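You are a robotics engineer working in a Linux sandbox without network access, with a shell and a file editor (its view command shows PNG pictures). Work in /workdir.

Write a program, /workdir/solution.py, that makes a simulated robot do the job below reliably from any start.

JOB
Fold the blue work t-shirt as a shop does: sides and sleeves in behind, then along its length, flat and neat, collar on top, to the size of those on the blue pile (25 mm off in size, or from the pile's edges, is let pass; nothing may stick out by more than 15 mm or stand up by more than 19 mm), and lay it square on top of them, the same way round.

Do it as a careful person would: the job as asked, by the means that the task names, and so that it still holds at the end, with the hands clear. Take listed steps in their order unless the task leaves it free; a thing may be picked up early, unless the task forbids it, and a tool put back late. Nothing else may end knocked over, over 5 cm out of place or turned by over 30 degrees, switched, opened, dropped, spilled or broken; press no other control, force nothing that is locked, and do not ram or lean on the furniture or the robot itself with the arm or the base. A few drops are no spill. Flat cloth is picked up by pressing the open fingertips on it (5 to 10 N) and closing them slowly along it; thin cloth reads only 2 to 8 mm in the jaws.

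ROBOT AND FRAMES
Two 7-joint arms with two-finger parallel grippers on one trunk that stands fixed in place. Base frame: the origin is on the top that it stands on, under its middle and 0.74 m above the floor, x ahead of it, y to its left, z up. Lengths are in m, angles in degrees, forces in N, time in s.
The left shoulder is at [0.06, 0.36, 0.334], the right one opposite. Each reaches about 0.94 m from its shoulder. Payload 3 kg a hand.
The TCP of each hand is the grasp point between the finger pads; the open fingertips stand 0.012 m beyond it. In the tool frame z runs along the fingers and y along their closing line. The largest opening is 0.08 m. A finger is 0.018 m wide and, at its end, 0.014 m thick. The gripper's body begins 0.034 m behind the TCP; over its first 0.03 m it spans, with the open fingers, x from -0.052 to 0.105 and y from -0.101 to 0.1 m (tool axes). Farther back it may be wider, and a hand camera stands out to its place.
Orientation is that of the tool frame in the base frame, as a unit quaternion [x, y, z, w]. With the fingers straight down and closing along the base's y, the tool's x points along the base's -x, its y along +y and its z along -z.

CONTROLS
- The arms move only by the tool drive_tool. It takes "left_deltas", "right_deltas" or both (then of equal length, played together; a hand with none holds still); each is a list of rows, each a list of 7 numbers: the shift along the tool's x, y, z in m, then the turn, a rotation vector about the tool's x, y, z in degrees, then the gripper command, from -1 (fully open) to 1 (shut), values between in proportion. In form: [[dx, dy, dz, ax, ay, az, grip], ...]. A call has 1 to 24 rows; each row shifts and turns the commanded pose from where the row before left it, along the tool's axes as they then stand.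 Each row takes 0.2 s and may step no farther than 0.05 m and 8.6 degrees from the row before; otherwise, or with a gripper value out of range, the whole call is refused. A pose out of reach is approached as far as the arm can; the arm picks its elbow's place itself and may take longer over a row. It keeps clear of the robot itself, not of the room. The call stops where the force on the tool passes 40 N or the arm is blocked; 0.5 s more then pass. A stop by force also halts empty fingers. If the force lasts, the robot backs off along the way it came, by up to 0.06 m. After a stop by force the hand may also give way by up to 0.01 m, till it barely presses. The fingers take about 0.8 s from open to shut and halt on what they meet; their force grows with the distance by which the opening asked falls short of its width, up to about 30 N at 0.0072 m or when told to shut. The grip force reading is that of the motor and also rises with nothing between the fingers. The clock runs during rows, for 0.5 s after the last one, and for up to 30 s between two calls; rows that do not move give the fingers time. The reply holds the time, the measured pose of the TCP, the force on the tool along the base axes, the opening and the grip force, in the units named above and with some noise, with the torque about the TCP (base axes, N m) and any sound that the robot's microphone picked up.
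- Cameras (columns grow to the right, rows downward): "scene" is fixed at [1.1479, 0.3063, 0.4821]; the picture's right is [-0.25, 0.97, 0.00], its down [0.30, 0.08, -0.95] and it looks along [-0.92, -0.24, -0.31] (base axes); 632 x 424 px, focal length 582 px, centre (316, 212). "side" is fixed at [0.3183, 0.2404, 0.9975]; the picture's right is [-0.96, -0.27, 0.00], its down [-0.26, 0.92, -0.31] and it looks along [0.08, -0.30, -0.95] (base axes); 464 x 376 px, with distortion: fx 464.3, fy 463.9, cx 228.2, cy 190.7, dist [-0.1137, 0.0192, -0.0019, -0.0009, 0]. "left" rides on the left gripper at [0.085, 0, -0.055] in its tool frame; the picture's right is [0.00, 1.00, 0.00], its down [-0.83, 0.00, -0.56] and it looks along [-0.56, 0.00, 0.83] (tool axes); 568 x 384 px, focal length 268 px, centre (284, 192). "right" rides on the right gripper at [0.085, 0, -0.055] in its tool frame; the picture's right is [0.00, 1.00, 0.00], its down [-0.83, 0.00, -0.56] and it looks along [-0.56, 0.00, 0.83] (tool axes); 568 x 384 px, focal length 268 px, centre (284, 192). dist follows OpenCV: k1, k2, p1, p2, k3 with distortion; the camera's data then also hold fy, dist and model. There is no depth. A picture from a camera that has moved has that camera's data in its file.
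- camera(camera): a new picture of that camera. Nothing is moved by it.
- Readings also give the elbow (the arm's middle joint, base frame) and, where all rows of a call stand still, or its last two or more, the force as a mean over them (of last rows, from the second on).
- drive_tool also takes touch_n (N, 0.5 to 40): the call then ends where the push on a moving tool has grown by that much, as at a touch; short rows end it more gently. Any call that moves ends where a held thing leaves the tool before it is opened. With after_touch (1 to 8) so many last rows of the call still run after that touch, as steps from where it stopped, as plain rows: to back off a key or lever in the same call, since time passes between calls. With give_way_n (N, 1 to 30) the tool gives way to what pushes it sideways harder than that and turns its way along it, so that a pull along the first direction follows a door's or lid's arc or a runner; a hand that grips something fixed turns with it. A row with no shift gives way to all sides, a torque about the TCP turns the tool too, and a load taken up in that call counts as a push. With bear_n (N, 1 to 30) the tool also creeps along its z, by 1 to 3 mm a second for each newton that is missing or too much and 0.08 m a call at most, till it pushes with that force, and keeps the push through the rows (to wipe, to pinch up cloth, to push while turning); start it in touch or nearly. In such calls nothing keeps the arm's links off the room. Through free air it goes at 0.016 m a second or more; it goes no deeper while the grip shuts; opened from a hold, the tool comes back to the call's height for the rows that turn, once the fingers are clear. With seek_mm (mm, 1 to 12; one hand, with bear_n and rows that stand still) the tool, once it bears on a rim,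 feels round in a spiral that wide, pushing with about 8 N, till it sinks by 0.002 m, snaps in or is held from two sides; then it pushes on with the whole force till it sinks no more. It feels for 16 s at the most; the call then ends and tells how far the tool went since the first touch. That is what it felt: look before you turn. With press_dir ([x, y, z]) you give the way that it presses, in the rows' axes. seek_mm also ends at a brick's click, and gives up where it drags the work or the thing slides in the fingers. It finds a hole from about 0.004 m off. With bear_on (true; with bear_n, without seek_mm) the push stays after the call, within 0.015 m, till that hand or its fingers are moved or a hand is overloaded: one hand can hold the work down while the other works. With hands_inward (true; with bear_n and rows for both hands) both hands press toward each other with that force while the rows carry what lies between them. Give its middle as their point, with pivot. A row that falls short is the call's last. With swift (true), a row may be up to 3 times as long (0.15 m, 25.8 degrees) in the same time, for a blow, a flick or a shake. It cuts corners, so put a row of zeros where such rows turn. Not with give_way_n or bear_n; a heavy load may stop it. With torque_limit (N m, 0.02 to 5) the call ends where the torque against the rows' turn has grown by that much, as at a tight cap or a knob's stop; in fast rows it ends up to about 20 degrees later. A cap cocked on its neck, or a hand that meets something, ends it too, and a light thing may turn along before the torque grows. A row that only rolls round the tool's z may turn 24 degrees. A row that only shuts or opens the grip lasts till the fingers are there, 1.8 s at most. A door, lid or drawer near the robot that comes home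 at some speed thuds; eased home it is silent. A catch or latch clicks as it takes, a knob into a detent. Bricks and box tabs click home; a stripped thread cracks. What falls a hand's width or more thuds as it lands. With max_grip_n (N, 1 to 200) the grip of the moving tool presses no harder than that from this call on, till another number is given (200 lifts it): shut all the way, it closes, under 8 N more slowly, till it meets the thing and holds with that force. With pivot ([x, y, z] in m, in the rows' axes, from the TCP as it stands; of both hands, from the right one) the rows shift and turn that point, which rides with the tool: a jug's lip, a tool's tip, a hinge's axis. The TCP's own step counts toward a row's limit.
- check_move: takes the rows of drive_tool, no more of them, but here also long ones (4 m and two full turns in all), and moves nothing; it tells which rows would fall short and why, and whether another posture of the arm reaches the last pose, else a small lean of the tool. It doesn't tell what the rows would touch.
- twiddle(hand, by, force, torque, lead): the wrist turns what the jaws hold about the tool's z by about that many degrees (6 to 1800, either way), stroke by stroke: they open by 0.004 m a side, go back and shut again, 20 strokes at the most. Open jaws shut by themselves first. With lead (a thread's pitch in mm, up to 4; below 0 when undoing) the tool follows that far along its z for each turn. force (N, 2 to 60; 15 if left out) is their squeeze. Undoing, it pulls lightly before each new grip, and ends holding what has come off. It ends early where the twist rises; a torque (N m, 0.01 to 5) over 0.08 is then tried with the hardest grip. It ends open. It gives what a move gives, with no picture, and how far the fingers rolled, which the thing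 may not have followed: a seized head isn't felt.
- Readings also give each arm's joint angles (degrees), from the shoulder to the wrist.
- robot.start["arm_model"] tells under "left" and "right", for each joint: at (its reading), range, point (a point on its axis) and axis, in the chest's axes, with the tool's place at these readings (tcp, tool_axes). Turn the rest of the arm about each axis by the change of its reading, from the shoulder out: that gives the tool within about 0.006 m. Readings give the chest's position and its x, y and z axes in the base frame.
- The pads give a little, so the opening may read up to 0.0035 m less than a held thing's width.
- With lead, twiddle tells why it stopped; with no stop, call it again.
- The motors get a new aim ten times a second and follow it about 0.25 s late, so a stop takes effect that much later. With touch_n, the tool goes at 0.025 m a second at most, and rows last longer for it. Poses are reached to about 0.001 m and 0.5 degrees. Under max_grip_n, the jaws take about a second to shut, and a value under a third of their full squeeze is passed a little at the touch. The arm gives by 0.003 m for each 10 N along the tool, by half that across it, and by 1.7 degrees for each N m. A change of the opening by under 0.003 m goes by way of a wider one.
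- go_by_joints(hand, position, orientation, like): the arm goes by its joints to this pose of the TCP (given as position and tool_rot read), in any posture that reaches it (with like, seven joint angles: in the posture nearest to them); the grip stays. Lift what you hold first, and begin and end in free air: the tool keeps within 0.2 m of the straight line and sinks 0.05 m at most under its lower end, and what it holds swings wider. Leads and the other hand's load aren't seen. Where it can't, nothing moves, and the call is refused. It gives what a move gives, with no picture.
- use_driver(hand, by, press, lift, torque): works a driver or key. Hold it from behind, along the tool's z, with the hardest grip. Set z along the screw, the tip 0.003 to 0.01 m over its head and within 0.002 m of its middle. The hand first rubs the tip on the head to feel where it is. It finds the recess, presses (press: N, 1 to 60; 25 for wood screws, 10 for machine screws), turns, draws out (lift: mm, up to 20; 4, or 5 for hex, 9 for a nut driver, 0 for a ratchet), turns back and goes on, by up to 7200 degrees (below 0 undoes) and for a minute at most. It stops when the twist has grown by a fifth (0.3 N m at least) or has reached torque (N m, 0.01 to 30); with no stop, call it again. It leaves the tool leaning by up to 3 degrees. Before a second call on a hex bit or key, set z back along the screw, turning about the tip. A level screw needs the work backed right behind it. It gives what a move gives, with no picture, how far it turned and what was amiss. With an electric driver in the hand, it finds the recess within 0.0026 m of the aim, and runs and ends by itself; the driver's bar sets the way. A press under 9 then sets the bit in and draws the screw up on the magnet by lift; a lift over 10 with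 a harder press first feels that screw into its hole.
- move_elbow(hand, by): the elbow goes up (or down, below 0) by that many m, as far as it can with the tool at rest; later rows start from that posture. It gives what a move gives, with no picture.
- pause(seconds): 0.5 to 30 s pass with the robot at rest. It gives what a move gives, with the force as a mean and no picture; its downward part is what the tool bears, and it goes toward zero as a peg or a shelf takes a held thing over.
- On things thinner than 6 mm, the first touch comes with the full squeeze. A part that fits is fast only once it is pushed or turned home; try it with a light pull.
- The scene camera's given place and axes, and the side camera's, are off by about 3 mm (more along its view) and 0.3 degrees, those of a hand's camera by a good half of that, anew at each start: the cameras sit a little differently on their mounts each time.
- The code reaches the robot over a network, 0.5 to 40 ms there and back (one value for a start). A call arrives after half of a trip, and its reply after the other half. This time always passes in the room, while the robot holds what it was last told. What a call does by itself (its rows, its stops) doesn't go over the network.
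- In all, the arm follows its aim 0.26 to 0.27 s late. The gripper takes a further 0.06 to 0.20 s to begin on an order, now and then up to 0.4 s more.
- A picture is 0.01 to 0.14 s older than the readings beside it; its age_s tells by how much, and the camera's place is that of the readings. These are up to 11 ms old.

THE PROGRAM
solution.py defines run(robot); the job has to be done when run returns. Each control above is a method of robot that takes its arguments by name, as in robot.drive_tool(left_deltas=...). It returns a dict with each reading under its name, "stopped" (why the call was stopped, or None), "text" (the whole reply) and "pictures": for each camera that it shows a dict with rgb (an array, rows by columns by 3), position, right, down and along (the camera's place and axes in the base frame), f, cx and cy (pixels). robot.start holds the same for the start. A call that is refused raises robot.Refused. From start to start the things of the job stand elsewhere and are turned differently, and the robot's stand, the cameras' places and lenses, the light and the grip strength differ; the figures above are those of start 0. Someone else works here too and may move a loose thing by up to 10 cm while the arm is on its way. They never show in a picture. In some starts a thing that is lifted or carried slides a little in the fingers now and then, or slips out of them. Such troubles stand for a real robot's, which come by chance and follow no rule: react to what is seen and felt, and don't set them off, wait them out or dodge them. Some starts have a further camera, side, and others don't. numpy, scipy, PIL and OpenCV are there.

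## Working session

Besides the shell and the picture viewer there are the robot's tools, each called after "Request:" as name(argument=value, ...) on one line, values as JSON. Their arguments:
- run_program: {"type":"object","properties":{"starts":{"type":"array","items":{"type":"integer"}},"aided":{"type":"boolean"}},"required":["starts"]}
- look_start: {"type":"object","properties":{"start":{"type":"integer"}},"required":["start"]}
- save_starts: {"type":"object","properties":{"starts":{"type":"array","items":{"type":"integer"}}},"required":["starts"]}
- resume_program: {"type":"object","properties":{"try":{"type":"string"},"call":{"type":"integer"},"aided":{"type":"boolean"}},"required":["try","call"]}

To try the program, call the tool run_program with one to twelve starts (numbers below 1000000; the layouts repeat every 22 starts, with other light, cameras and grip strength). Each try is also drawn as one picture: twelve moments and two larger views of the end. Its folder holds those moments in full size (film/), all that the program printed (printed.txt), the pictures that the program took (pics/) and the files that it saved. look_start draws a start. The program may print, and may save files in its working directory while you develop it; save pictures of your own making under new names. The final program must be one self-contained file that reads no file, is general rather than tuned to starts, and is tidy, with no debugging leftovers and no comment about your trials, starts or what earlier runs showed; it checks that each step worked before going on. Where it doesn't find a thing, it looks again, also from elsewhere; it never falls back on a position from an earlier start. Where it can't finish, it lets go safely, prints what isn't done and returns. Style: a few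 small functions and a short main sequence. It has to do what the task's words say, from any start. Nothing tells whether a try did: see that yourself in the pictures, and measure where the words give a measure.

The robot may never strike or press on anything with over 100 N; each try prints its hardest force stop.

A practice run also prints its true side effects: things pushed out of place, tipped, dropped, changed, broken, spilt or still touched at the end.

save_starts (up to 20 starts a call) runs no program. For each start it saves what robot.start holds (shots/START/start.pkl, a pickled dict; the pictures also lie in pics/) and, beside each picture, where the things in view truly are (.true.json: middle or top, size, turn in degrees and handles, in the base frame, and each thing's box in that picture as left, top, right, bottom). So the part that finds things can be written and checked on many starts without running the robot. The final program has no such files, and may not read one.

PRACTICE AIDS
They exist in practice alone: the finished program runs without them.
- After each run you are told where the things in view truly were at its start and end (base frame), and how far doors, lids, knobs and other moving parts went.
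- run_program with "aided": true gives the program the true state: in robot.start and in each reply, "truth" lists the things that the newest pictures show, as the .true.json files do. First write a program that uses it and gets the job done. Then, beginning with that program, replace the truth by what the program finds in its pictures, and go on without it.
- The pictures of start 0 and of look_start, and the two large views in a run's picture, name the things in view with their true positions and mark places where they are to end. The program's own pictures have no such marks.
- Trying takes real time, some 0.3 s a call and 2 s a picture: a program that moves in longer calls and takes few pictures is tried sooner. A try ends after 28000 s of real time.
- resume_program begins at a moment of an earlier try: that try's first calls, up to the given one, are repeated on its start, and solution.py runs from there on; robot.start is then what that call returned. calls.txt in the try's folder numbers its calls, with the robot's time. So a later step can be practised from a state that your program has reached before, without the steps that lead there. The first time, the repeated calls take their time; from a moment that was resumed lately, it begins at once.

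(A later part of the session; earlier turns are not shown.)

```bash
cd /workdir && cat stages3.py exp13.py exp14.py kin.py
```

```text
from stages2 import Rig2,Abort,stereo,rect,release,P3,seq,tilt,LOOK,shirt,pinch
from lib import *
from see import *
def pose(p,z,yaw,*leans):
    R=ori(yaw)
    for a,d in leans: R=tilt(a,d)*R
    return P3(p,z),R
def s_slide(g,V):
    g.settle('left',[0.5,0.38,0.25],ori(-30)); g.settle('right',[0.42,0.05,0.45],LOOK)
    for k in range(3):
        m=shirt(g,'right'); o,a,e=find_collar(m); print('collar',o,a,e); A=axes(a)
        if g.dry and k: sh=np.round(d*A[0]/RES).astype(int); return np.roll(m,sh,(0,1)),o+sh*RES,a
        def clear(d,r): return np.linalg.norm(o+np.array([0.045+d,0.135])@A-BASE['left'])>r
        if clear(0,0.30): return m,o,a
        d=next(d for d in np.arange(0,0.3,0.005) if clear(d,0.325)); print('slide',d)
        loc={'left':np.array([0.215,0.11]),'right':np.array([0.16,-0.19])}
        def at(h,z): return (P3(o+loc[h]@A,z),ori(a+45 if h=='left' else a+70),1)
        g.go(**{h:[at(h,0.14),at(h,0.032)] for h in HANDS}); g.log('over')
        if not g.dry:
            for h in HANDS: g.drive({h:[[0,0,0.005,0,0,0,1]]*5},touch_n=2)
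        paths=g.plan({h:(g.pos(h)+P3(d*A[0],0),) for h in HANDS},step=0.018)
        paths={h:[(g.pos(h),g.rot(h),1)]+p for h,p in paths.items()}
        g.follow(paths,bear_n=3); g.log('slid')
        g.go(left=[(g.pos('left')+[0,0,0.08],),([0.55,0.34,0.16],None,G(V['w']))],right=[(g.pos('right')+[0,0,0.08],),([0.40,0.05,0.36],LOOK,G(V['w']))])
def s_shoulders(g,V,m,o,a):
    A=axes(a); S={'left':V['sl'],'right':-V['sr']}
    P={h:edge_along(m,o+np.array([0.033,s])@A,A[0])+V['inset']*A[0] for h,s in S.items()}; print(P)
    K={'left':1,'right':-1}; op=G(V['w'])
    g.settle('left',*pose(P['left']+[0.04,0],0.13,a-90),V['q1'])
    g.go(**{h:[(*pose(P[h]+[0.03,0],0.1,a-90*K[h]),op),(P3(P[h],0.035),)] for h in HANDS})
    pinch(g,HANDS)
    span=np.linalg.norm(P['left']-P['right']); c=(P['left']+P['right'])/2
    def both(c,z,a,ll=0,lr=0): return {h:pose(np.array(c)+K[h]*span/2*vec(a+90),z,a-90*K[h],(a,l)) for h,l in (('left',ll),('right',lr))}
    g.go(**seq(both(c+[0.05,-0.03],0.1,a),both([0.42,0.04],0.4,20,0,10),both([0.32,0.05],0.69,V['al'],0,40)),hold=2); g.log('hang'); g.cam('scene')
    u=vec(V['al']); c=np.array([0.32,0.05])
    g.go(**seq(both(c-0.07*u,0.6,V['al'],-10,35),both(c-0.31*u,0.34,V['al'],-25,5))); g.log('laid'); g.cam('scene')
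    g.still(['left'],[G(0.05)]); p=g.pos('right')
    g.go(right=[(p+[0.02,-0.03,-0.02],),pose([0.53,-0.36],0.22,180)],left=[(g.pos('left')+[-0.01,0.04,0.09],),([0.47,0.12,0.40],LOOK,G(V['w']))]); g.log('let go')
    return c+(span/2)*vec(V['al']-90)
def s_hem(g,V,c):
    m=shirt(g,'left'); u=vec(V['al']); n=vec(V['al']-90)
    if g.dry: m=rect([0.35,-0.12],V['al'],0.45,0.36)
    if V.get('sweep'):
        C=outline(m); C=C[C[:,1]>0]; tip=C[np.argmax(C@n+2*C@u)]; p=tip-0.004*n-0.022*u; print('tip',tip)
        g.go(left=[(P3(p,0.1),ori(10),1),(P3(p,0.03),)]); g.go(step=0.01,left=(P3(p,0.0165),))
        g.go(step=0.02,bear_n=2,left=(P3(p+V['sweep']*n,0.0165),)); g.log('swept')
        g.go(left=[(g.pos('left')+[0,0,0.05],),([0.5,0.12,0.3],LOOK,G(V['w']))]); m2=shirt(g,'left'); m=m if g.dry else m2
    for k in range(40):
        if edge_along(m,c+0.015*n,-u,0.15) is not None: break
        c=c-0.005*n
    p=edge_along(m,c,-u,0.15)-V['inset']*u; print('hem',p)
    g.go(left=[(P3(p,0.1),ori(V['al']-90)),(P3(p,0.035),)]); pinch(g,['left'])
def line(x,z,half,pitch=0,y=0): return {'left':pose([x,y+half],z,0,(180,pitch)),'right':pose([x,y-half],z,180,(180,pitch))}
def s_sides(g,V):
    half=min(0.28,np.linalg.norm(g.pos('left')-g.pos('right'))/2); ym=(g.pos('left')[1]+g.pos('right')[1])/2; yc=V['yc']
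    g.go(**seq(line(0.52,0.22,half,0,ym),line(0.50,0.54,0.30,5,yc))); g.log('line up')
    g.drive({'left':[[0,0.005,0,0,0,0,1]]*10,'right':[[0,0.005,0,0,0,0,1]]*10},touch_n=V.get('T',4)); g.log('taut')
    half=(g.pos('left')[1]-g.pos('right')[1])/2; print('half',half)
    h=V.get('h',0.26); xb=V.get('xb',0.225); xf=V.get('xf',0.48)
    g.go(**seq(line(0.37,h+0.15,half,25,yc),line(xb,h,half,46,yc)),step=0.04); g.log('near')
    g.go(**seq(line(xb+0.12,0.15,half,22,yc),line(xf,0.022,half,0,yc)),step=0.035); g.log('down')
    release(g,V,V.get('rel','open'),{'left':[0,1],'right':[0,-1]},0.05)
    g.go(right=[(g.pos('right')+[0,-0.015,0.05],),pose([0.55,-0.36],0.2,180)+(G(V['w5']),)],left=[(g.pos('left')+[0,0.015,0.05],),([0.44,yc+0.06,0.42],LOOK,G(V['w5']))])
    m=stereo(g,'left',0.008,(0.33,yc),(0,-0.12,0))
    return rect([0.34,yc-0.02],90,0.7,0.28) if g.dry else m
def pair(P):
    def at(dy,z,pitch=0,side=0,spread=0):
        k=np.clip((P[0][1]+dy-0.08)/0.2,0,1); n=np.clip((-0.03-P[0][1]-dy)/0.15,0,1)
        return {'right':pose(P[0]+[0,dy],z,180,(180,n*pitch-spread*(1-n)*(1-k)),(90,18*k)),'left':pose(P[1]+[0,dy],z,180,(180,max(n*pitch,12*k)+spread*(1-k)),(90,-10*k))}
    return at
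def approach(g,at,spread):
    W=at(0,0.15,0,0,spread); g.settle('left',W['left'][0]+[0.12,0.1,0],W['left'][1]); g.settle('right',*W['right']); g.log('settled'); g.go(**seq(at(0,0.09,0,0,spread),at(0,0.04,0,0,spread)))
def survey(g,y):
    g.go(right=[(g.pos('right')+[0,-0.01,0.06],),([0.27,min(y+0.08,0.1),0.16],),([0.32,min(y-0.0,0.0)+0.05,0.36],ori(180,20),G(0.05))],left=[(g.pos('left')+[0,0.015,0.06],),([0.6,y+0.22,0.15],),([0.68,max(y+0.33,0.4),0.2],None,G(0.05))]); g.log('survey')
    return stereo(g,'right',0.015,(0.33,y),(0,-0.11,0))
def s_roll(g,V,m):
    c,a,L,W=box(m,90); A=axes(a); print('strip',c,a,L,W); Lc=0.37; sp=10*(V['in5']>0.035)
    def fold(f,first=True):
        P=[edge_along(m,f+k*W/2*A[1],-k*A[1])-k*V['in5']*A[1] for k in (1,-1)]; at=pair(P); print('M',P)
        if first: approach(g,at,sp)
        else: g.go(**seq(at(0,0.08,0,0,sp),at(0,0.04,0,0,sp)))
        pinch(g,HANDS,z=0.02,force=V.get('f5',6)); return at
    if V['mode']=='hinge':
        Lh=L-Lc-0.02; H=V['H']; at=fold(c+(Lc-L/2)*A[0])
        ly=np.linspace(0,Lh,300); ly=ly[np.argmin(abs(ly+np.sqrt(H*H+2*H*0.6*ly)-Lh))]+1e-4; off=ly+0.6*ly*np.arccosh(1+H/(0.6*ly)); top=-min(H,0.28); end=top+Lh+off; print('lying',ly,'end',end)
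        g.go(step=0.04,**seq(at(top,H+0.012,20+sp,0,sp))); g.log('top'); g.cam('scene')
        g.go(step=0.035,**seq(at(end-H*0.9-0.01,H*0.9,20,0,sp),at(end,0.035,15+sp/2,0,sp))); g.log('down')
    else:
        at=fold(c+(L/2-0.17)*A[0])
        g.go(step=0.04,**seq(at(-0.15,0.175,5,0,sp))); g.go(step=0.035,**seq(at(0,0.035,5,0,sp))); release(g,V,'open',None,0); g.go(**{h:(g.pos(h)+[0,0,0.05],None,G(V['w5'])) for h in HANDS}); g.cam('scene')
        at=fold(c+(Lc-L/2)*A[0],False); d=2*(L-Lc-0.17)
        g.go(step=0.035,**seq(at(0,0.06,5,0,sp),at(d-0.03,0.06,15,0,sp),at(d,0.035,15,0,sp))); g.log('down')
    release(g,V,V.get('rel5','open'),{h:[0,1] for h in HANDS},V['w5'])
    y=g.pos('left')[1]-0.18; m=survey(g,y)
    return rect([0.34,y],90,0.37,0.28) if g.dry else m
def s_beta(g,V,m):
    c,a,L,W=box(m,90); A=axes(a); print('strip',c,a,L,W)
    P=[edge_along(m,c-(L/2-0.03)*A[0]+k*(W/2-V['in5'])*A[1],A[0])+0.018*A[0] for k in (1,-1)]; print(P); y=P[0][1]; sp=10*(V['in5']>0.035)
    def at(Y,z,pl=0,pr=0,sl=0,sr=0): return {'left':pose([P[0][0],Y+P[0][1]-y],z,180,(180,pl),(90,sl)),'right':pose([P[1][0],Y+P[1][1]-y],z,180,(180,pr),(90,sr))}
    W=at(y,0.15,0,10,-10,5); g.settle('right',W['right'][0]+[0.15,-0.12,0],W['right'][1]); g.settle('left',W['left'][0]+[0.02,0.08,0],W['left'][1]); g.go(**seq(at(y,0.09,0,10,-10,5),at(y,0.04,0,10,-10,5))); pinch(g,HANDS,z=0.02)
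    g.go(**seq(at(-0.1,0.22,0,15,-25,15),at(-0.1,0.45,0,15,-25,25),at(-0.15,0.67,0,10,-35,30))); g.log('top'); g.cam('scene')
    g.go(step=0.04,**seq(at(0.15,0.35,25,20,-10,20))); g.log('mid'); g.cam('scene')
    g.go(step=0.035,**seq(at(-0.14,0.04,0,12,-10,5))); g.log('down'); release(g,V,'open',None,0)
    g.go(left=[(g.pos('left')+[0,-0.015,0.06],),([0.27,-0.15,0.2],None,G(0.05))],right=[(g.pos('right')+[0,-0.015,0.06],),([0.68,-0.4,0.2],None,G(0.05))])
    g.settle('left',np.array([0.46,0.06,0.38]),LOOK); stereo(g,'left',0.015,(0.33,0),(0,-0.11,0))
def s_drag(g,V,m):
    C=outline(m); x0,x1=np.percentile(C[C[:,1]>C[:,1].max()-0.1,0],[2,98]); y=C[:,1].max()-0.02
    if y>0.25: return
    P=[edge_along(m,np.array([x,y]),np.array([0,-1.]))-[0,V.get('in6',0.012)] for x in (x0+0.025,x1-0.025)]; print('M',P)
    at=pair(P); g.go(**seq(at(0,0.15),at(0,0.045))); pinch(g,HANDS,z=0.025,wait=4); d=min(0.28,0.36-y)
    g.go(step=0.035,**seq(at(0.03,0.08,10,10),at(d-0.03,0.08,20,15),at(d,0.04,20,15))); g.log('dragged')
    release(g,V,V.get('rel6','open'),{h:[0,1] for h in HANDS},0.05); survey(g,g.pos('left')[1]-0.18)
import sys,traceback; sys.path.insert(0,'/workdir')
from stages3 import *
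DRY=False
D=dict(w=0.05,inset=0.012,w5=0.06,in5=0.02,mode='hinge',yc=0.06,sl=0.15,sr=0.135,al=100,q1=55)
VAR={0:dict(H=0.30,yc=0.08),1:dict(H=0.30,yc=0.08,in5=0.04,w5=0.08,f5=9,rel='comb',rel5='press',rel6='comb',sweep=0.06),
     2:dict(H=0.25,rel='press',rel5='comb',sweep=0.06),3:dict(H=0.25,in5=0.04,w5=0.08,f5=9,rel='comb',rel6='press'),
     4:dict(H=0.20,yc=0.03,rel='comb',rel5='press',sweep=0.08),6:dict(H=0.20,yc=0.03,in5=0.034,rel='press',rel5='comb'),
     7:dict(H=0.15,yc=-0.03,rel='comb',rel5='comb',sweep=0.06),8:dict(H=0.15,yc=-0.03,in5=0.03,rel5='press'),
     9:dict(mode='track',yc=-0.03,rel='comb',sweep=0.06),10:dict(mode='track',yc=-0.03,in5=0.03,rel='press',rel5='comb'),
     11:dict(mode='beta',in5=0.025,rel='comb',sweep=0.06),16:dict(mode='beta',in5=0.04,rel='press')}
def run(robot):
    g=Rig2(robot); g.dry=DRY; V={**D,**VAR[startid(robot)]}; print(V)
    try:
        s_hem(g,V,s_shoulders(g,V,*s_slide(g,V))); m=s_sides(g,V)
        if V['mode']=='beta': s_beta(g,V,m)
        else: s_drag(g,V,s_roll(g,V,m))
    except Exception: print(traceback.format_exc())
import sys,traceback; sys.path.insert(0,'/workdir')
from stages3 import *
VAR={0:dict(side=0,s=0.11,R=None,w=0,l=0,z=0.016),1:dict(side=90,s=0.15,R=None,w=0,l=0,z=0.016),2:dict(side=0,s=0.0,R=None,w=0.08,l=15,z=0.0165),3:dict(side=0,s=0.08,R=0.3,w=0.08,l=0,z=0.016),
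     4:dict(side=90,s=0.12,R=0.15,w=0.08,l=0,z=0.016),6:dict(side=0,s=0.09,R=0.15,w=0.08,l=0,z=0.016),7:dict(side=0,s=0.05,R=None,w=0,l=-10,z=0.016),8:dict(side=90,s=0.12,R=0.3,w=0.08,l=15,z=0.0165),
     9:dict(side=90,s=0.12,R=0.2,w=0.08,l=28,z=0.016),10:dict(side=0,s=0.0,R=None,w=0.08,l=0,z=0.02),11:dict(side=0,s=0.0,R=None,w=0.08,l=20,z=0.018,bear=1.5),14:dict(side=90,s=0.12,R=0.2,w=0.08,l=-10,z=0.017)}
def pile(g):
    p=g.cam('left'); T=sorted(g.things('folded'),key=lambda t:-t['centre'][2]); print('pile',[(t['centre'],t['yaw']) for t in T]); return T
def run(robot):
    g=Rig2(robot); V=VAR[startid(robot)]; print(V)
    try:
        g.settle('left',[0.36,0.65,0.42],LOOK); T=pile(g); c=np.array(T[-1]['centre'][:2]); a=T[-1]['yaw']-90
        half=0.186 if V['side']==0 else 0.143; sg=1 if V['side']==0 else -1
        b=a+V['side']; n=vec(b); t=vec(b+90)*sg; p=c+(half+0.012)*n+V['s']*t; z=V['z']
        def at(p,b,z): return (P3(p,z),ori(b,V['l']),G(V['w']) if V['w'] else 1)
        g.settle('left',*at(p+0.05*n,b,0.15)[:2]); g.go(left=[at(p+0.04*n,b,0.1),at(p+0.04*n,b,0.035)]); g.go(step=0.015,left=[at(p+0.04*n,b,z),at(p+0.02*n,b,z)]); g.log('down')
        for k in range(4):
            if V['R'] is None: W=[at(p-0.03*k*n,b,z),at(p-0.03*(k+1)*n,b,z)]
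            else:
                o=c-V['R']*t; W=[at(o+(p-o)@axes(sg*d),b+sg*d,z) for d in np.linspace(10*k,10*k+10,3)]
            g.go(step=0.015,hold=0,left=W,**({'bear_n':V['bear']} if 'bear' in V else {})); g.log('pushed'); pile(g)
        g.go(left=[(g.pos('left')+P3(0.02*n,0.1),)]); g.settle('left',[0.36,0.65,0.42],LOOK); pile(g); g.cam('scene')
    except Exception: print(traceback.format_exc())
import pickle,numpy as np
from scipy.spatial.transform import Rotation as Rot
S=pickle.load(open('/workdir/shots/0/start.pkl','rb')); CH=np.array([0,0,0.3339])
M={h:{k:np.array(v,float) for k,v in S['arm_model'][h].items()} for h in ('left','right')}
def rod(a,t):
    K=np.array([[0,-a[2],a[1]],[a[2],0,-a[0]],[-a[1],a[0],0]]); return np.eye(3)+np.sin(t)*K+(1-np.cos(t))*K@K
def fk(h,q):
    m=M[h]; R=np.eye(3); t=np.zeros(3); P=[];A=[]
    for p,a,d in zip(m['point'],m['axis'],np.radians(np.array(q)-m['at'])):
        a=a/np.linalg.norm(a); P.append(R@p+t+CH); A.append(R@a); r=rod(a,d); t=t+R@(p-r@p); R=R@r
    p=R@m['tcp']+t+CH; P=np.array(P); A=np.array(A)
    return p,R@m['tool_axes'].T,np.vstack([np.cross(A,p-P).T,A.T]),P
def err(h,q,p,R):
    c,C,J,P=fk(h,q); return np.r_[p-c,Rot.from_matrix(R.as_matrix()@C.T).as_rotvec()],J
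def ik(h,q,p,R,W=np.ones(7),it=12,lock=None):
    q=np.array(q,float); lo,hi=M[h]['range'].T
    for _ in range(it):
        e,J=err(h,q,p,R)
        if abs(e).max()<1e-4: break
        w=W.copy()
        if lock is not None: w[lock]=0
        for k in range(3):
            d=np.degrees((w*J).T@np.linalg.solve((w*J)@J.T+1e-5*np.eye(6),e)); d*=min(1,15/max(1e-9,abs(d).max()))
            bad=((q+d<lo)|(q+d>hi))&(w>0)
            if not bad.any(): break
            w[bad]=0
        q=np.clip(q+d,lo,hi)
    return q,np.linalg.norm(err(h,q,p,R)[0][:3])
def upright(h,p,R,q1=None):
    """posture with joint 3 at zero"""
    d=np.array(p[:2])-M[h]['point'][0][:2]; k=1 if h=='right' else -1; az=np.degrees(np.arctan2(d[1],d[0])); x=R.apply([-1,0,0]); yaw=np.degrees(np.arctan2(x[1],x[0]))
    if q1 is not None: return ik(h,[q1,0,k*az-q1,140,0,40,(k*(az-yaw)+209)%360-209],np.array(p),R,it=80,lock=0)
    return ik(h,[k*az,0,0,120,0,60,(k*(az-yaw)+209)%360-209],np.array(p),R,it=80,lock=2)
def balls(h,q):
    p,R,J,P=fk(h,q); A=J[3:].T; B=[]
    def seg(a,b,r,n,name): B.extend((*(a+(b-a)*t),r,name) for t in np.linspace(0,1,n))
    seg(P[0]-[0,0,0.3],P[0],0.075,5,0); seg(P[1]-0.06*A[1],P[1]+0.06*A[1],0.07,3,1); seg(P[1],P[2],0.065,5,2); seg(P[3]-0.055*A[3],P[3]+0.055*A[3],0.06,3,3); seg(P[2],P[3],0.06,2,3)
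    u=(P[4]-P[3]); u/=np.linalg.norm(u); e=P[4]-abs((P[4]-P[3])@A[4])*A[4]*np.sign((P[4]-P[3])@A[4]); seg(e,P[4],0.06,6,4); seg(P[5]-0.04*A[5],P[5]+0.04*A[5],0.055,2,5); seg(p-0.25*R[:,2],p-0.12*R[:,2],0.05,3,6)
    for y in (-0.07,0,0.07): B.append((*(p+R@[0,y,-0.07]),0.035,7))
    B.append((*(p+R@[0.08,0,-0.06]),0.028,7))
    return np.array(B)
def clear(q):
    L,Rr=balls('left',q['left']),balls('right',q['right']); D=np.linalg.norm(L[:,None,:3]-Rr[None,:,:3],axis=2)-L[:,None,3]-Rr[None,:,3]; i,j=np.unravel_index(D.argmin(),D.shape)
    out={'arms':(D.min(),f'{L[i,4]:.0f}-{Rr[j,4]:.0f}')}
    for h,B in (('left',L),('right',Rr)):
        out['back'+h[0]]=((B[:,0]-B[:,3]).min()+0.2,''); out['post'+h[0]]=((np.hypot(B[:,0],B[:,1])-B[:,3]).min()-0.03,''); b=B[(B[:,4]>1)]; out['bench'+h[0]]=((b[:,2]-b[:,3]).min(),'')
        lo,hi=M[h]['range'].T; m=np.minimum(q[h]-lo,hi-q[h]); out['lim'+h[0]]=(m.min()/200,f'q{m.argmin()+1}')
        a,b=B[B[:,4]<=2],B[B[:,4]>=5]; out['self'+h[0]]=((np.linalg.norm(a[:,None,:3]-b[None,:,:3],axis=2)-a[:,None,3]-b[None,:,3]).min(),'')
    return out
```

```bash
cd /workdir && ls runs && ls runs/016_* | head -30 && cat ids.txt && cat lg.sh hm.py ms.py pick.py fitk.py mock.py
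```

```text
002_start1
004_start0
005_start0
006_start0
006_start17
006_start6
007_start2
008_start0
008_start1
008_start16
008_start2
008_start3
008_start4
008_start6
008_start7
009_start0
009_start1
009_start10
009_start11
009_start16
009_start2
009_start3
009_start4
009_start6
009_start7
009_start8
009_start9
010_start1
010_start2
011_start0
011_start1
011_start10
011_start11
011_start16
011_start2
011_start3
011_start4
011_start6
011_start7
011_start8
011_start9
012_start0
012_start1
012_start11
012_start16
012_start3
012_start4
012_start7
012_start9
013_start0
013_start1
013_start10
013_start11
013_start16
013_start4
013_start6
013_start7
013_start8
014_start10
014_start11
014_start16
014_start6
014_start8
015_start0
015_start10
015_start11
015_start16
015_start6
015_start8
016_start0
016_start1
016_start10
016_start11
016_start16
016_start2
016_start3
016_start4
016_start6
016_start7
016_start8
016_start9
017_start0
017_start1
017_start10
017_start2
017_start3
017_start4
017_start6
017_start7
017_start8
017_start9
018_start0
018_start1
018_start10
018_start11
018_start14
018_start2
018_start3
018_start4
018_start6
018_start7
018_start8
018_start9
999_start0
999_start1
999_start10
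999_start11
999_start16
999_start2
999_start3
999_start4
999_start6
999_start7
999_start8
999_start9
runs/016_start0:
calls.txt
film
film.png
log.txt
pics
printed.txt
solution.py

runs/016_start1:
calls.txt
film
film.png
log.txt
pics
printed.txt
solution.py

runs/016_start10:
calls.txt
film
film.png
log.txt
pics
printed.txt
solution.py

runs/016_start11:
calls.txt
film
{0: [0.4139, 0.3869], 1: [0.3808, 0.5643], 2: [0.4428, 0.5052], 3: [0.3389, 0.4718], 4: [0.3428, 0.4289], 5: [0.5561, 0.376], 6: [0.5455, 0.392], 7: [0.4904, 0.3758], 8: [0.3929, 0.4831], 9: [0.4321, 0.5149], 10: [0.4868, 0.4628], 11: [0.424, 0.5209], 12: [0.5141, 0.4038], 13: [0.4728, 0.3965], 14: [0.4408, 0.5372], 15: [0.5281, 0.4568], 16: [0.4998, 0.3268], 17: [0.479, 0.3213], 18: [0.5074, 0.4401], 19: [0.5392, 0.4007], 20: [0.4621, 0.3695], 21: [0.4441, 0.5193]}
#!/bin/bash
# lg.sh RUN start... : compact logs
r=$(printf %03d $1); shift
for s in "$@"; do echo "== $s"; grep -v '  pic\|^collar\|^{\|^\[array' runs/${r}_start$s/log.txt | sed -e 's/, /,/g' -e 's/ F \[[^]]*\]//' | awk '/^   [lr] /{printf "%s", substr($0,3); next} {printf "\n%s",$0}' | cut -c1-230; echo; done
"""hm.py RUN 'start:idx,...' x0 x1 y0 y1 res cols : plane-sweep height maps from pictures idx, idx+1"""
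import sys,cv2,numpy as np,vis,ms
from scipy import ndimage as ndi
from see import blueness
def height(A,B,xr,yr,res,zs=np.arange(-0.01,0.09,0.002)):
    C=[];T=[]
    def prep(p):
        g=np.log(p['rgb'].astype('f4').sum(2)+10); g=cv2.GaussianBlur(g,(0,0),0.8)-cv2.GaussianBlur(g,(0,0),3.5); return dict(p,rgb=np.dstack([g,g,g]))
    a,b=prep(A),prep(B)
    for z in zs:
        u=vis.top(a,z,xr,yr,res,False)[...,0]; v=vis.top(b,z,xr,yr,res,False)[...,0]; s=0.006/res; f=lambda x:cv2.GaussianBlur(x,(0,0),s)
        C.append(1-f(u*v)/np.sqrt(f(u*u)*f(v*v)+1e-12)); T.append(vis.top(A,z,xr,yr,res,False))
    C=np.array(C); S=np.zeros_like(C)
    for ax in (1,2):
        for d in (1,-1):
            c=np.moveaxis(C,ax,0)[::d]; L=np.zeros_like(c); L[0]=c[0]
                p=L[i-1]; m=p.min(0); q=np.minimum(p,np.minimum(np.r_[p[1:],p[-1:]],np.r_[p[:1],p[:-1]])+0.25); L[i]=c[i]+np.minimum(q,m+3.5)-m
            S+=np.moveaxis(L[::d],0,ax)
    k=S.argmin(0); return ndi.gaussian_filter(zs[k],1),np.take_along_axis(np.array(T),k[None,...,None],0)[0]
if __name__=='__main__':
    run=sys.argv[1]; L=[tuple(map(int,a.split(':'))) for a in sys.argv[2].split(',')]; b=[float(a) for a in sys.argv[3:]]; ims=[]
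    for s,i in L:
        P=ms.pics(ms.tries(run,[s])[0]); H,T=height(vis.load(P[i]),vis.load(P[i+1]),b[0:2],b[2:4],b[4])
        m=ndi.binary_fill_holes(blueness(T[...,::-1])>0.13); im=cv2.applyColorMap(np.clip(H/0.06*255,0,255).astype('u1'),cv2.COLORMAP_TURBO); im[~m]=255
        g=T.astype('f4').mean(2); g=np.clip(g/ (np.median(g[m])+1),0.5,1.3); im=np.where(m[...,None],np.clip(im*g[...,None]**1.5,0,255),im).astype('u1')
        vis.drawgrid(im,b[0:2],b[2:4],b[4]); e=ndi.binary_erosion(m,iterations=4)
        cv2.putText(im,f'{s} #{i} med {np.median(H[e])*1e3:.0f} p90 {np.percentile(H[e],90)*1e3:.0f} max {np.percentile(H[e],99.7)*1e3:.0f}',(30,30),0,.5,(0,0,0),1); ims.append(im)
    c=int(b[5])
    while len(ims)%c: ims.append(0*ims[0])
    out=np.vstack([np.hstack(ims[i:i+c]) for i in range(0,len(ims),c)]); bar=cv2.applyColorMap(np.tile(np.linspace(0,255,600).astype('u1'),(16,1)),cv2.COLORMAP_TURBO); out[-16:,:600]=bar
    for k in range(6): cv2.putText(out,str(k*10),(k*100,out.shape[0]-3),0,.45,(255,255,255),1)
    cv2.imwrite('pics/s.png',out)
"""ms.py RUN spec [cols] [w]: spec = comma list of indices into each try's pictures (start pictures left out); rows = tries"""
import sys,glob,re,cv2,numpy as np
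def tries(run,only=None):
    ds=sorted(glob.glob(f'runs/{int(run):03d}_*'),key=lambda d:int(re.findall(r'\d+',d)[1]))
    return [d for d in ds if only is None or int(re.findall(r'\d+',d)[1]) in only]
def pics(d): return [f for f in sorted(glob.glob(d+'/pics/*.png')) if not f.split('/')[-1].startswith('000')]
def tile(items,cols,w,out='pics/s.png',h=None):
    h=h or int(w*0.675); ims=[]
    for name,im in items:
        c=np.zeros((h,w,3),np.uint8)
        if im is not None:
            k=min(w/im.shape[1],h/im.shape[0]); im=cv2.resize(im,None,fx=k,fy=k,interpolation=cv2.INTER_AREA if k<1 else cv2.INTER_LINEAR)[:h,:w]
            im=(255*(im/255.)**0.75).astype('u1'); c[:im.shape[0],:im.shape[1]]=im
        cv2.putText(c,name,(3,14),0,.5,(0,0,255),1); ims.append(c)
    while len(ims)%cols: ims.append(np.zeros((h,w,3),np.uint8))
    cv2.imwrite(out,np.vstack([np.hstack(ims[i:i+cols]) for i in range(0,len(ims),cols)]))
if __name__=='__main__':
    run,_,only=sys.argv[1].partition(':'); only=[int(x) for x in only.split(',')] if only else None
    items=[]
    for d in tries(run,only):
        P=pics(d); n=d.split('start')[-1]
        if sys.argv[2]=='all': items+=[(f'{n} #{i} '+f.split('/')[-1][4:-4],cv2.imread(f)) for i,f in enumerate(P)]; continue
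        for i in sys.argv[2].split(','):
            if re.fullmatch(r'-?\d+',i): i=int(i); f=P[i] if -len(P)<=i<len(P) else None
            else: f=(glob.glob(f'{d}/{i}.png')+glob.glob(f'{d}/*/{i}.png')+[None])[0]
            items.append((f'{n} #{i}',cv2.imread(f) if f else None))
    tile(items,int(sys.argv[3]) if len(sys.argv)>3 else 4,int(sys.argv[4]) if len(sys.argv)>4 else 400)
"""pick.py RUN 'start:idx,start:idx,...' z x0 x1 y0 y1 res cols  (top views)   or  pick.py RUN list raw cols w"""
import sys,cv2,numpy as np,vis,ms
run=sys.argv[1]; L=[tuple(map(int,a.split(':'))) for a in sys.argv[2].split(',')]
if sys.argv[3]=='raw':
    ms.tile([(f'{s} #{i}',cv2.imread(ms.pics(ms.tries(run,[s])[0])[i])) for s,i in L],int(sys.argv[4]),int(sys.argv[5])); sys.exit()
z=float(sys.argv[3]); b=[float(a) for a in sys.argv[4:]]; ims=[]
for s,i in L:
    im=vis.top(vis.load(ms.pics(ms.tries(run,[s])[0])[i]),z,b[0:2],b[2:4],b[4]); im=(255*(im/255.)**0.7).astype('u1')
    cv2.putText(im,f'{s} #{i}',(30,32),0,.6,(0,0,255),2); ims.append(im)
c=int(b[5])
while len(ims)%c: ims.append(0*ims[0])
cv2.imwrite('pics/s.png',np.vstack([np.hstack(ims[i:i+c]) for i in range(0,len(ims),c)]))
"""fitk.py start pic : run solution.py on a kinematic model, print tight spots"""
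import sys,re,os,numpy as np,kin,mock,lib
from scipy.spatial.transform import Rotation as Rot
H=('left','right')
class K(mock.Mock):
    def drive_tool(s,left_deltas=None,right_deltas=None,**kw):
        old=s.r; r=super().drive_tool(left_deltas,right_deltas,**kw); rows={'left':left_deltas,'right':right_deltas}
        st={h:[np.array(old[h+'_position']),Rot.from_quat(old[h+'_tool_rot']),np.array(old[h+'_joint angles'],float)] for h in H}; worst={}; E=0
        for i in range(len(left_deltas or right_deltas)):
            for h in H:
                if not rows[h]: continue
                a=rows[h][i]; p,R,q=st[h]; p=p+R.apply(a[:3]); R=R*Rot.from_rotvec(a[3:6],degrees=True); q2,e=kin.ik(h,q,p,R); E=max(E,e); st[h]=[p,R,q2]
            for k,v in kin.clear({h:st[h][2] for h in H}).items():
                if v[0]<worst.get(k,(9,))[0]: worst[k]=(*v,i)
        for h in H: r[h+'_joint angles']=st[h][2]
        bad={k:f'{v[0]:.3f} {v[1]} row{v[2]}' for k,v in worst.items() if v[0]<0.02}
        if bad or E>0.002: lib.print('    ??',bad,'short %.3f'%E if E>0.002 else '',[np.round(st[h][0],2).tolist() for h in H if rows[h]])
        return r
    def go_by_joints(s,hand,position,orientation,like=None):
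        r=super().go_by_joints(hand,position,orientation,like); r[hand+'_joint angles']=kin.ik(hand,like,np.array(position),Rot.from_quat(orientation),it=60)[0]
        bad={k:f'{v[0]:.3f} {v[1]}' for k,v in kin.clear({h:np.array(r[h+'_joint angles']) for h in H}).items() if v[0]<0.02}
        if bad: lib.print('    ?? joints',hand,bad)
        return r
import solution
i=int(sys.argv[1]); os.makedirs(f'runs/999_start{i}',exist_ok=True); pic=os.path.abspath(sys.argv[2] if len(sys.argv)>2 else f'runs/011_start{i}/pics/003_right.png'); m=K(i,pic)
os.chdir(f'runs/999_start{i}'); open('log.txt','w').close(); solution.run(m)
"""kinematics-free stand-in for the robot: catches Python errors and bad rows before an expensive try"""
import sys,pickle,json,numpy as np,importlib,vis
from scipy.spatial.transform import Rotation as Rot
class Mock:
    class Refused(Exception): pass
    def __init__(s,i,pics):
        s.start=pickle.load(open(f'shots/{i}/start.pkl','rb')); s.start['truth']=json.load(open(f'shots/{i}/pics/000_scene.true.json'))['things']; s.r=dict(s.start); s.pics=pics.split(",") if "," in pics else pics; s.k=0
    def drive_tool(s,left_deltas=None,right_deltas=None,**kw):
        r=dict(s.r); r['text']=''; r['stopped']=None
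        assert not(left_deltas and right_deltas) or len(left_deltas)==len(right_deltas)
        for h,rows in (('left',left_deltas),('right',right_deltas)):
            if not rows: continue
            assert 1<=len(rows)<=24
            p,R=np.array(r[h+'_position']),Rot.from_quat(r[h+'_tool_rot']); k=3 if kw.get('swift') else 1
            for a in rows:
                assert np.linalg.norm(a[:3])<=0.05*k and np.linalg.norm(a[3:6])<=8.6*k and abs(a[6])<=1,a
                p=p+R.apply(a[:3]); R=R*Rot.from_rotvec(a[3:6],degrees=True)
            r[h+'_position']=p.tolist(); r[h+'_tool_rot']=R.as_quat().tolist(); r[h+'_width']=max(0.003,0.04*(1-rows[-1][6]))
        r['time_s']+=0.2*len(left_deltas or right_deltas)+0.5; s.r=r; return r
    def check_move(s,**k): return {'text':'every row is in reach'}
    def go_by_joints(s,hand,position,orientation,like=None):
        r=dict(s.r); r[hand+'_position']=list(position); r[hand+'_tool_rot']=list(orientation); r['text']=''; r['time_s']+=2; s.r=r; return r
    def pause(s,seconds): return s.r
    def camera(s,camera):
        import inspect; real=any(fr.function in ('shirt','look') for fr in inspect.stack()[:4]); f=s.pics[min(s.k,len(s.pics)-1)] if isinstance(s.pics,list) else s.pics; s.k+=real
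        p=vis.load(f); p={k:(np.array(v) if isinstance(v,list) else v) for k,v in p.items()}
        return {'pictures':{camera:p},'text':'','truth':s.start['truth']}
if __name__=='__main__':
    import solution
    solution.run(Mock(int(sys.argv[1]),sys.argv[2]))
```

View /workdir/start0/pics/000_scene.png

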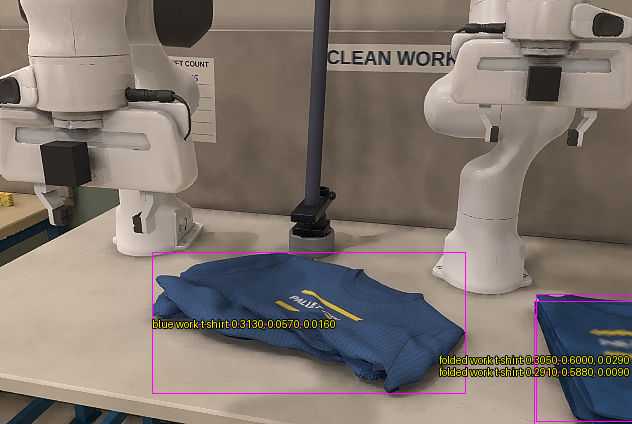

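View /workdir/start0/pics/000_side.png

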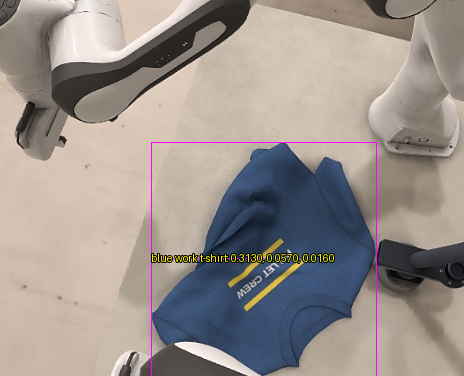

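```bash
cd /workdir && ./lg.sh 16 1 | cut -c1-260; grep '  pic' runs/016_start1/log.txt | cut -c1-260; cat runs/016_start1/printed.txt | tail -20; cat shots/0/pics/000_scene.true.json | head -80
```

```text
== 1

slide 0.1
[4 21s sim 6.7] over l [0.412,0.224,0.032] w 0.0005 q [10,17,7,157,-19,6,35] r [0.161,0.05,0.033] w 0.0 q [63,20,10,150,-18,11,64]
[7 177s sim 11.8] slid l [0.483,0.153,0.025] w 0.0005 q [14,26,9,140,-16,15,38] r [0.232,-0.021,0.016] w 0.0 q [53,21,4,155,-22,4,55]
[13 368s sim 27.8] pinch l [0.384,0.304,0.015] w 0.0027 q [29,20,-6,159,57,3,-168] r [0.183,0.105,0.015] w 0.0029 q [59,29,12,137,-23,15,46]
[15 474s sim 33.9] hang l [0.177,0.026,0.689] w 0.0027 q [34,-26,22,87,10,116,69] r [0.459,0.075,0.688] w 0.0026 q [47,0,-10,77,35,84,-151]
[17 521s sim 37.1] laid l [0.237,-0.279,0.338] w 0.0027 q [35,12,40,114,-9,32,90] r [0.516,-0.229,0.34] w 0.0026 q [35,-14,-20,132,0,60,-174]
[20 584s sim 41.9] let go l [0.469,0.118,0.401] w 0.0499 q [13,5,11,101,13,105,25] r [0.53,-0.361,0.22] w 0.0026 q [27,-4,-27,141,-3,43,-178]
tip [0.508      0.13187349]
[24 648s sim 47.1] swept l [0.566,0.12,0.017] w 0.0 q [19,35,6,122,-8,23,41] r [0.53,-0.361,0.22] w 0.0026 q [27,-4,-27,141,-3,43,-178]
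hem [0.45290473 0.11709803]
[29 739s sim 54.7] pinch l [0.45,0.115,0.015] w 0.0021 q [23,27,7,142,-13,12,52] r [0.53,-0.361,0.22] w 0.0026 q [27,-4,-27,141,-3,43,-178]
[30 785s sim 58.2] line up l [0.501,0.377,0.539] w 0.0021 q [0,-16,-2,105,-1,97,-2] r [0.497,-0.22,0.54] w 0.0026 q [33,-14,-13,102,-2,96,-160]
[31 806s sim 60.3] taut l [0.503,0.404,0.538] w 0.0021 q [-1,-16,-4,104,-1,97,-5] r [0.496,-0.247,0.54] w 0.0032 q [32,-16,-14,104,-2,96,-163]
half 0.32545
[32 836s sim 63.2] near l [0.223,0.408,0.26] w 0.0021 q [-4,-32,-5,161,-8,97,-4] r [0.228,-0.245,0.261] w 0.0032 q [33,-28,-14,158,11,92,-160]
[33 876s sim 66.2] down l [0.48,0.402,0.021] w 0.0021 q [-3,22,-2,149,4,9,-9] r [0.479,-0.245,0.023] w 0.0032 q [27,23,-8,147,17,11,-177]
strip [0.35883656 0.08986285] 89.5 0.669786222684299 0.28280520919238106
M [array([0.2572442 ,0.12585766]),array([0.45854174,0.12410097])]
[41 909s sim 80.6] settled l [0.578,0.224,0.15] w 0.0798 q [11,18,2,122,5,50,-170] r [0.257,0.126,0.15] w 0.0797 q [64,11,4,137,-15,26,-98]
[44 1028s sim 89.8] pinch l [0.459,0.122,0.016] w 0.0034 q [21,27,8,136,8,24,-159] r [0.258,0.127,0.016] w 0.0037 q [69,31,-3,133,-21,10,-92]
lying 0.0001 end 0.0004388551048179239
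[45 1081s sim 92.8] top l [0.459,-0.155,0.308] w 0.0034 q [32,39,18,68,15,98,-132] r [0.257,-0.155,0.307] w 0.004 q [33,-35,4,154,16,81,-149]
[47 1134s sim 96.1] down l [0.457,0.125,0.037] w 0.0034 q [20,24,9,137,7,28,-158] r [0.256,0.129,0.038] w 0.004 q [60,28,5,133,-33,14,-84]
[50 1185s sim 102.1] survey l [0.679,0.401,0.198] w 0.0499 q [-3,27,-2,100,2,64,-186] r [0.319,-0.009,0.356] w 0.0506 q [46,-27,12,145,-14,51,-115]
M [array([0.22796488,0.1065    ]),array([0.477 ,0.1145])]
[57 1232s sim 110.7] pinch l [0.479,0.114,0.016] w 0.0038 q [21,28,7,137,-5,15,-147] r [0.232,0.108,0.019] w 0.0038 q [59,29,8,136,-14,14,-100]
[58 1262s sim 113.6] dragged l [0.475,0.357,0.04] w 0.0038 q [-11,20,9,143,12,30,-194] r [0.229,0.348,0.039] w 0.0037 q [65,50,12,95,-12,18,-98]
    ! 60 left hand out of reach,approached as far as the arm can: row 2 (row 2: the arm would meet the other arm; short by 0.014 m and 0.0 degrees)
[61 1309s sim 120.1] survey l [0.679,0.555,0.2] w 0.0499 q [-6,35,-16,87,14,75,-207] r [0.32,0.05,0.362] w 0.0502 q [12,-25,47,136,2,51,-123]

  pic 0 right 0.058 [[0.287, -0.128, 0.002], [0.412, 0.307, 0.002], [0.45, 0.292, 0.029], [0.19, -0.001, 0.001]] [0.197, 0.284, 0.002]
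  pic 1 right 0.057 [[0.28, -0.141, 0.002], [0.473, 0.232, 0.002], [0.518, 0.222, 0.026], [0.258, -0.065, 0.002]] [0.259, 0.219, 0.002]
  pic 2 scene 0.71 [[0.524, 0.113, 0.041], [0.188, 0.04, 0.045], [0.13, -0.017, 0.484], [0.492, 0.035, 0.476]] [0.328, 0.033, 0.683]
  pic 3 scene 0.362 [[0.524, 0.113, 0.002], [0.175, 0.01, 0.005], [0.207, -0.327, 0.132], [0.528, -0.267, 0.128]] [0.387, -0.278, 0.329]
  pic 4 left 0.22 [[0.526, 0.113, 0.002], [0.174, 0.006, 0.005], [0.245, -0.332, 0.026], [0.555, -0.371, 0.012]] [0.468, -0.344, 0.097]
  pic 5 left 0.22 [[0.584, 0.121, 0.002], [0.21, 0.026, 0.005], [0.242, -0.321, 0.025], [0.554, -0.373, 0.008]] [0.467, -0.345, 0.097]
  pic 6 left 0.037 [[0.366, 0.382, 0.002], [0.311, 0.341, 0.002], [0.359, -0.045, 0.001], [0.32, -0.148, 0.007]] [0.362, -0.226, 0.002]
  pic 7 left 0.037 [[0.366, 0.382, 0.002], [0.311, 0.341, 0.002], [0.359, -0.045, 0.001], [0.32, -0.148, 0.007]] [0.362, -0.226, 0.002]
  pic 8 scene 0.037 [[0.366, 0.382, 0.002], [0.311, 0.341, 0.002], [0.359, -0.045, 0.001], [0.32, -0.148, 0.007]] [0.362, -0.226, 0.002]
  pic 9 scene 0.325 [[0.408, -0.14, 0.039], [0.194, -0.117, 0.019], [0.299, -0.14, 0.065], [0.32, -0.155, 0.023]] [0.351, -0.227, 0.002]
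  pic 10 right 0.053 [[0.422, -0.083, 0.006], [0.195, -0.085, 0.002], [0.291, -0.094, 0.018], [0.32, -0.112, 0.006]] [0.337, -0.202, 0.002]
  pic 11 right 0.053 [[0.422, -0.083, 0.006], [0.195, -0.085, 0.002], [0.291, -0.094, 0.018], [0.32, -0.112, 0.006]] [0.337, -0.202, 0.002]
  pic 12 scene 0.053 [[0.422, -0.083, 0.006], [0.195, -0.085, 0.002], [0.291, -0.094, 0.018], [0.32, -0.112, 0.006]] [0.337, -0.202, 0.002]
  pic 13 right 0.049 [[0.463, 0.225, 0.004], [0.23, 0.227, 0.006], [0.327, 0.217, 0.016], [0.355, 0.193, 0.009]] [0.368, 0.106, 0.002]
  pic 14 right 0.049 [[0.463, 0.225, 0.004], [0.23, 0.227, 0.006], [0.327, 0.217, 0.016], [0.355, 0.193, 0.009]] [0.368, 0.106, 0.002]
  pic 15 scene 0.049 [[0.463, 0.225, 0.004], [0.23, 0.227, 0.006], [0.327, 0.217, 0.016], [0.355, 0.193, 0.009]] [0.368, 0.106, 0.002]
{"time_s": 0.0, "things": [{"name": "blue work t-shirt", "centre": [0.313, 0.057, 0.016], "corners": [[0.481, 0.238, 0.016], [0.287, 0.332, 0.004], [0.063, -0.04, 0.002], [0.367, -0.182, 0.018]], "top_z": 0.058, "own_corners": [[0.307, -0.207, 0.002], [0.347, 0.244, 0.002], [0.387, 0.236, 0.029], [0.187, -0.102, 0.001]], "lies_open": 0.45, "neck": [0.14, 0.18, 0.002], "box": [152, 252, 465, 393]}, {"name": "folded work t-shirt", "centre": [0.305, 0.6, 0.029], "size": [0.286, 0.372, 0.02], "yaw": 96.0, "tilt": 0, "foot_top_z": [0.02, 0.039], "box": [536, 294, 632, 421]}, {"name": "folded work t-shirt", "centre": [0.291, 0.588, 0.009], "size": [0.286, 0.372, 0.02], "yaw": 94.0, "tilt": 0, "foot_top_z": [-0.004, 0.022], "box": [534, 301, 632, 424]}]}
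```

```bash
cd /workdir && python3 ms.py 16:1 all 5 380
```

```text
(no output)
```

View /workdir/pics/s.png

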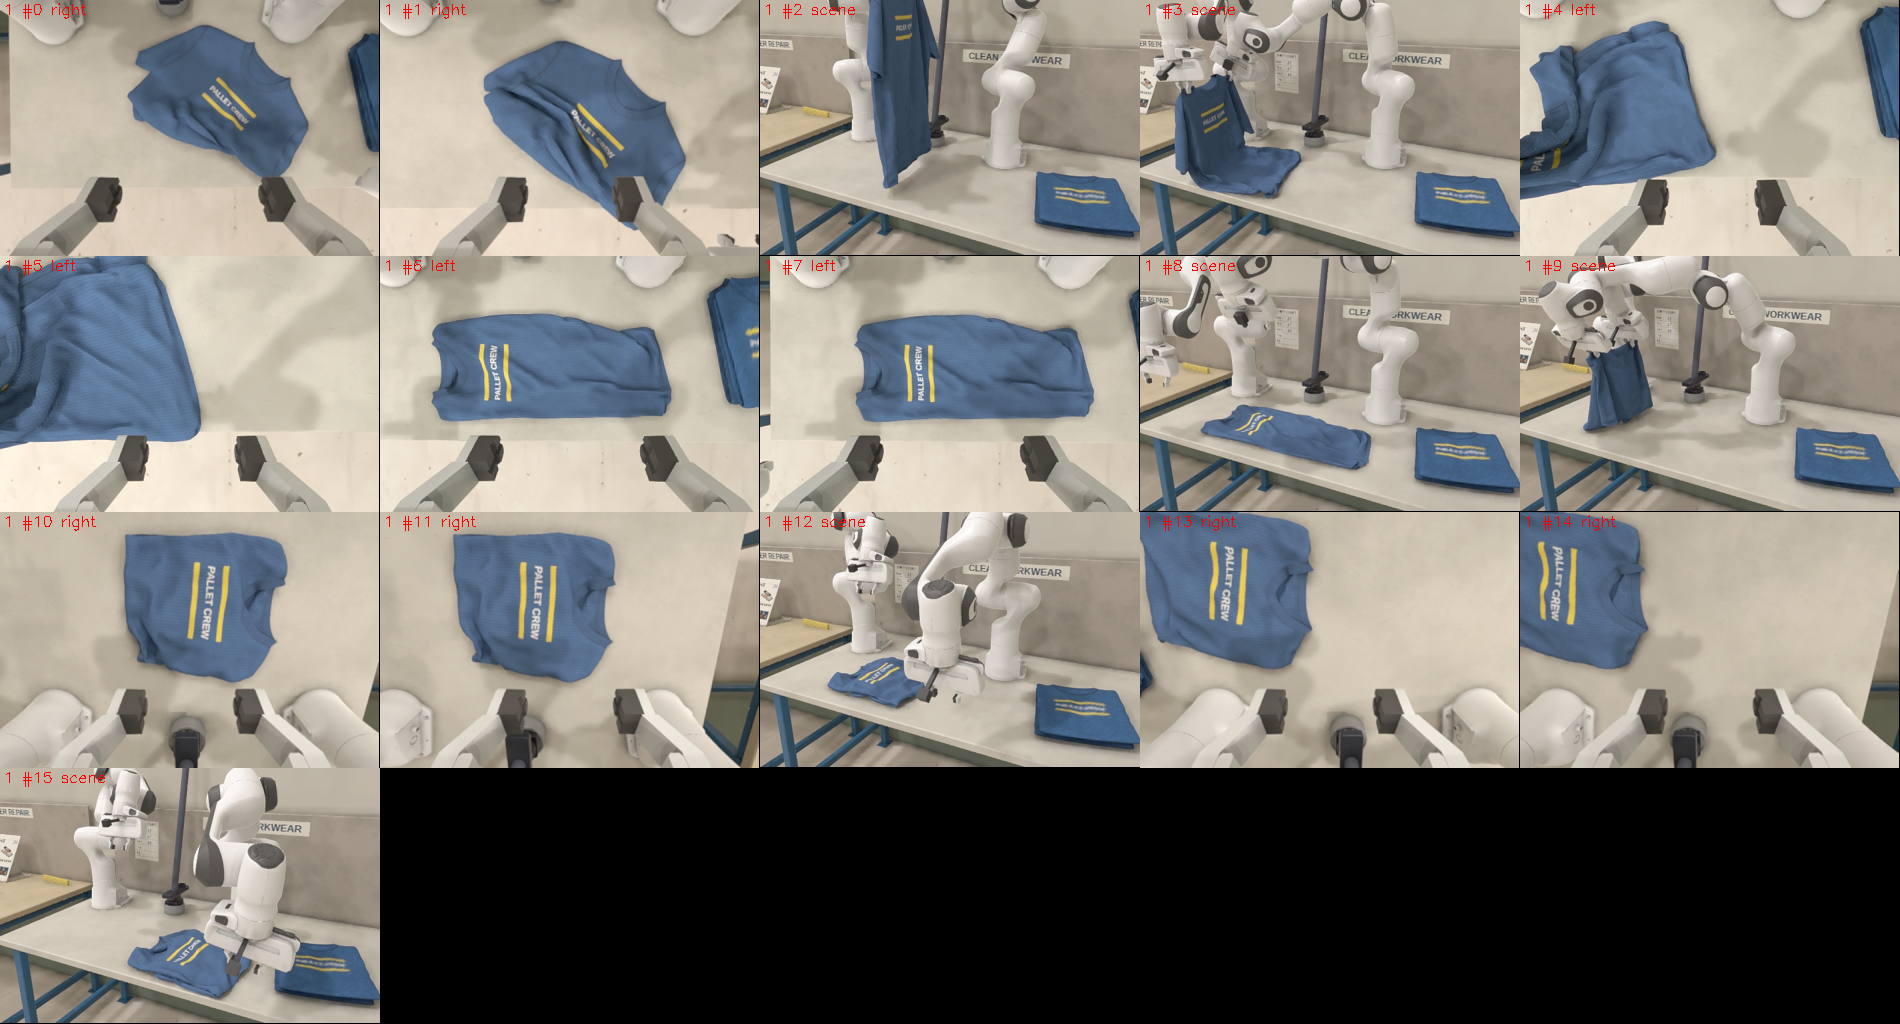

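```bash
cd /workdir && for s in 0 1 2 3 4 6 7 8 9 10 11 16; do echo "$s: $(grep '  pic' runs/016_start$s/log.txt | awk '{printf "%s%s:%s ",$2,substr($3,1,1),$4}')"; done; python3 hm.py 16 '2:6,3:5,4:6,6:5,7:6,8:5,9:6,10:5,11:6' 0.1 0.6 -0.45 0.47 0.0015 3
```

```text
0: 0r:0.058 1r:0.058 2s:0.705 
1: 0r:0.058 1r:0.057 2s:0.71 3s:0.362 4l:0.22 5l:0.22 6l:0.037 7l:0.037 8s:0.037 9s:0.325 10r:0.053 11r:0.053 12s:0.053 13r:0.049 14r:0.049 15s:0.049 
2: 0r:0.058 1r:0.057 2s:0.702 3s:0.362 4l:0.221 5l:0.221 6l:0.047 7l:0.047 8s:0.047 9s:0.269 10r:0.083 11r:0.083 12s:0.083 13r:0.074 14r:0.074 15s:0.074 
3: 0r:0.058 1r:0.058 2s:0.711 3s:0.366 4l:0.22 5l:0.045 6l:0.045 7s:0.045 8s:0.28 9r:0.046 10r:0.046 11s:0.046 
4: 0r:0.058 1r:0.058 2s:0.71 3s:0.364 4l:0.22 5l:0.22 6l:0.024 7l:0.024 8s:0.024 9s:0.222 10r:0.046 11r:0.046 12s:0.046 
6: 0r:0.058 1r:0.057 2s:0.71 3s:0.365 4l:0.223 5l:0.039 6l:0.039 7s:0.039 8s:0.224 9r:0.064 10r:0.064 11s:0.064 
7: 0r:0.058 1r:0.057 2s:0.713 3s:0.369 4l:0.22 5l:0.22 6l:0.036 7l:0.036 8s:0.036 9s:0.17 10r:0.059 11r:0.059 12s:0.059 
8: 0r:0.058 1r:0.058 2s:0.717 3s:0.373 4l:0.223 5l:0.04 6l:0.04 7s:0.04 8s:0.175 9r:0.052 10r:0.052 11s:0.052 
9: 0r:0.058 1r:0.056 2s:0.707 3s:0.368 4l:0.224 5l:0.224 6l:0.03 7l:0.03 8s:0.03 9s:0.038 10r:0.05 11r:0.05 12s:0.05 
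10: 0r:0.058 1r:0.057 2s:0.705 3s:0.364 4l:0.22 5l:0.03 6l:0.03 7s:0.03 8s:0.042 9r:0.057 10r:0.057 11s:0.057 
11: 0r:0.058 1r:0.057 2s:0.707 3s:0.366 4l:0.219 5l:0.219 6l:0.027 7l:0.027 8s:0.027 9s:0.678 10s:0.368 11l:-0.651 12l:-0.651 13s:-0.651 
16: 0r:0.058 1r:0.055 2s:0.703 3s:0.365 4l:0.222 5l:0.037 6l:0.037 7s:0.037 8s:0.676 9s:0.361 10l:0.059 11l:0.059 12s:0.059 
```

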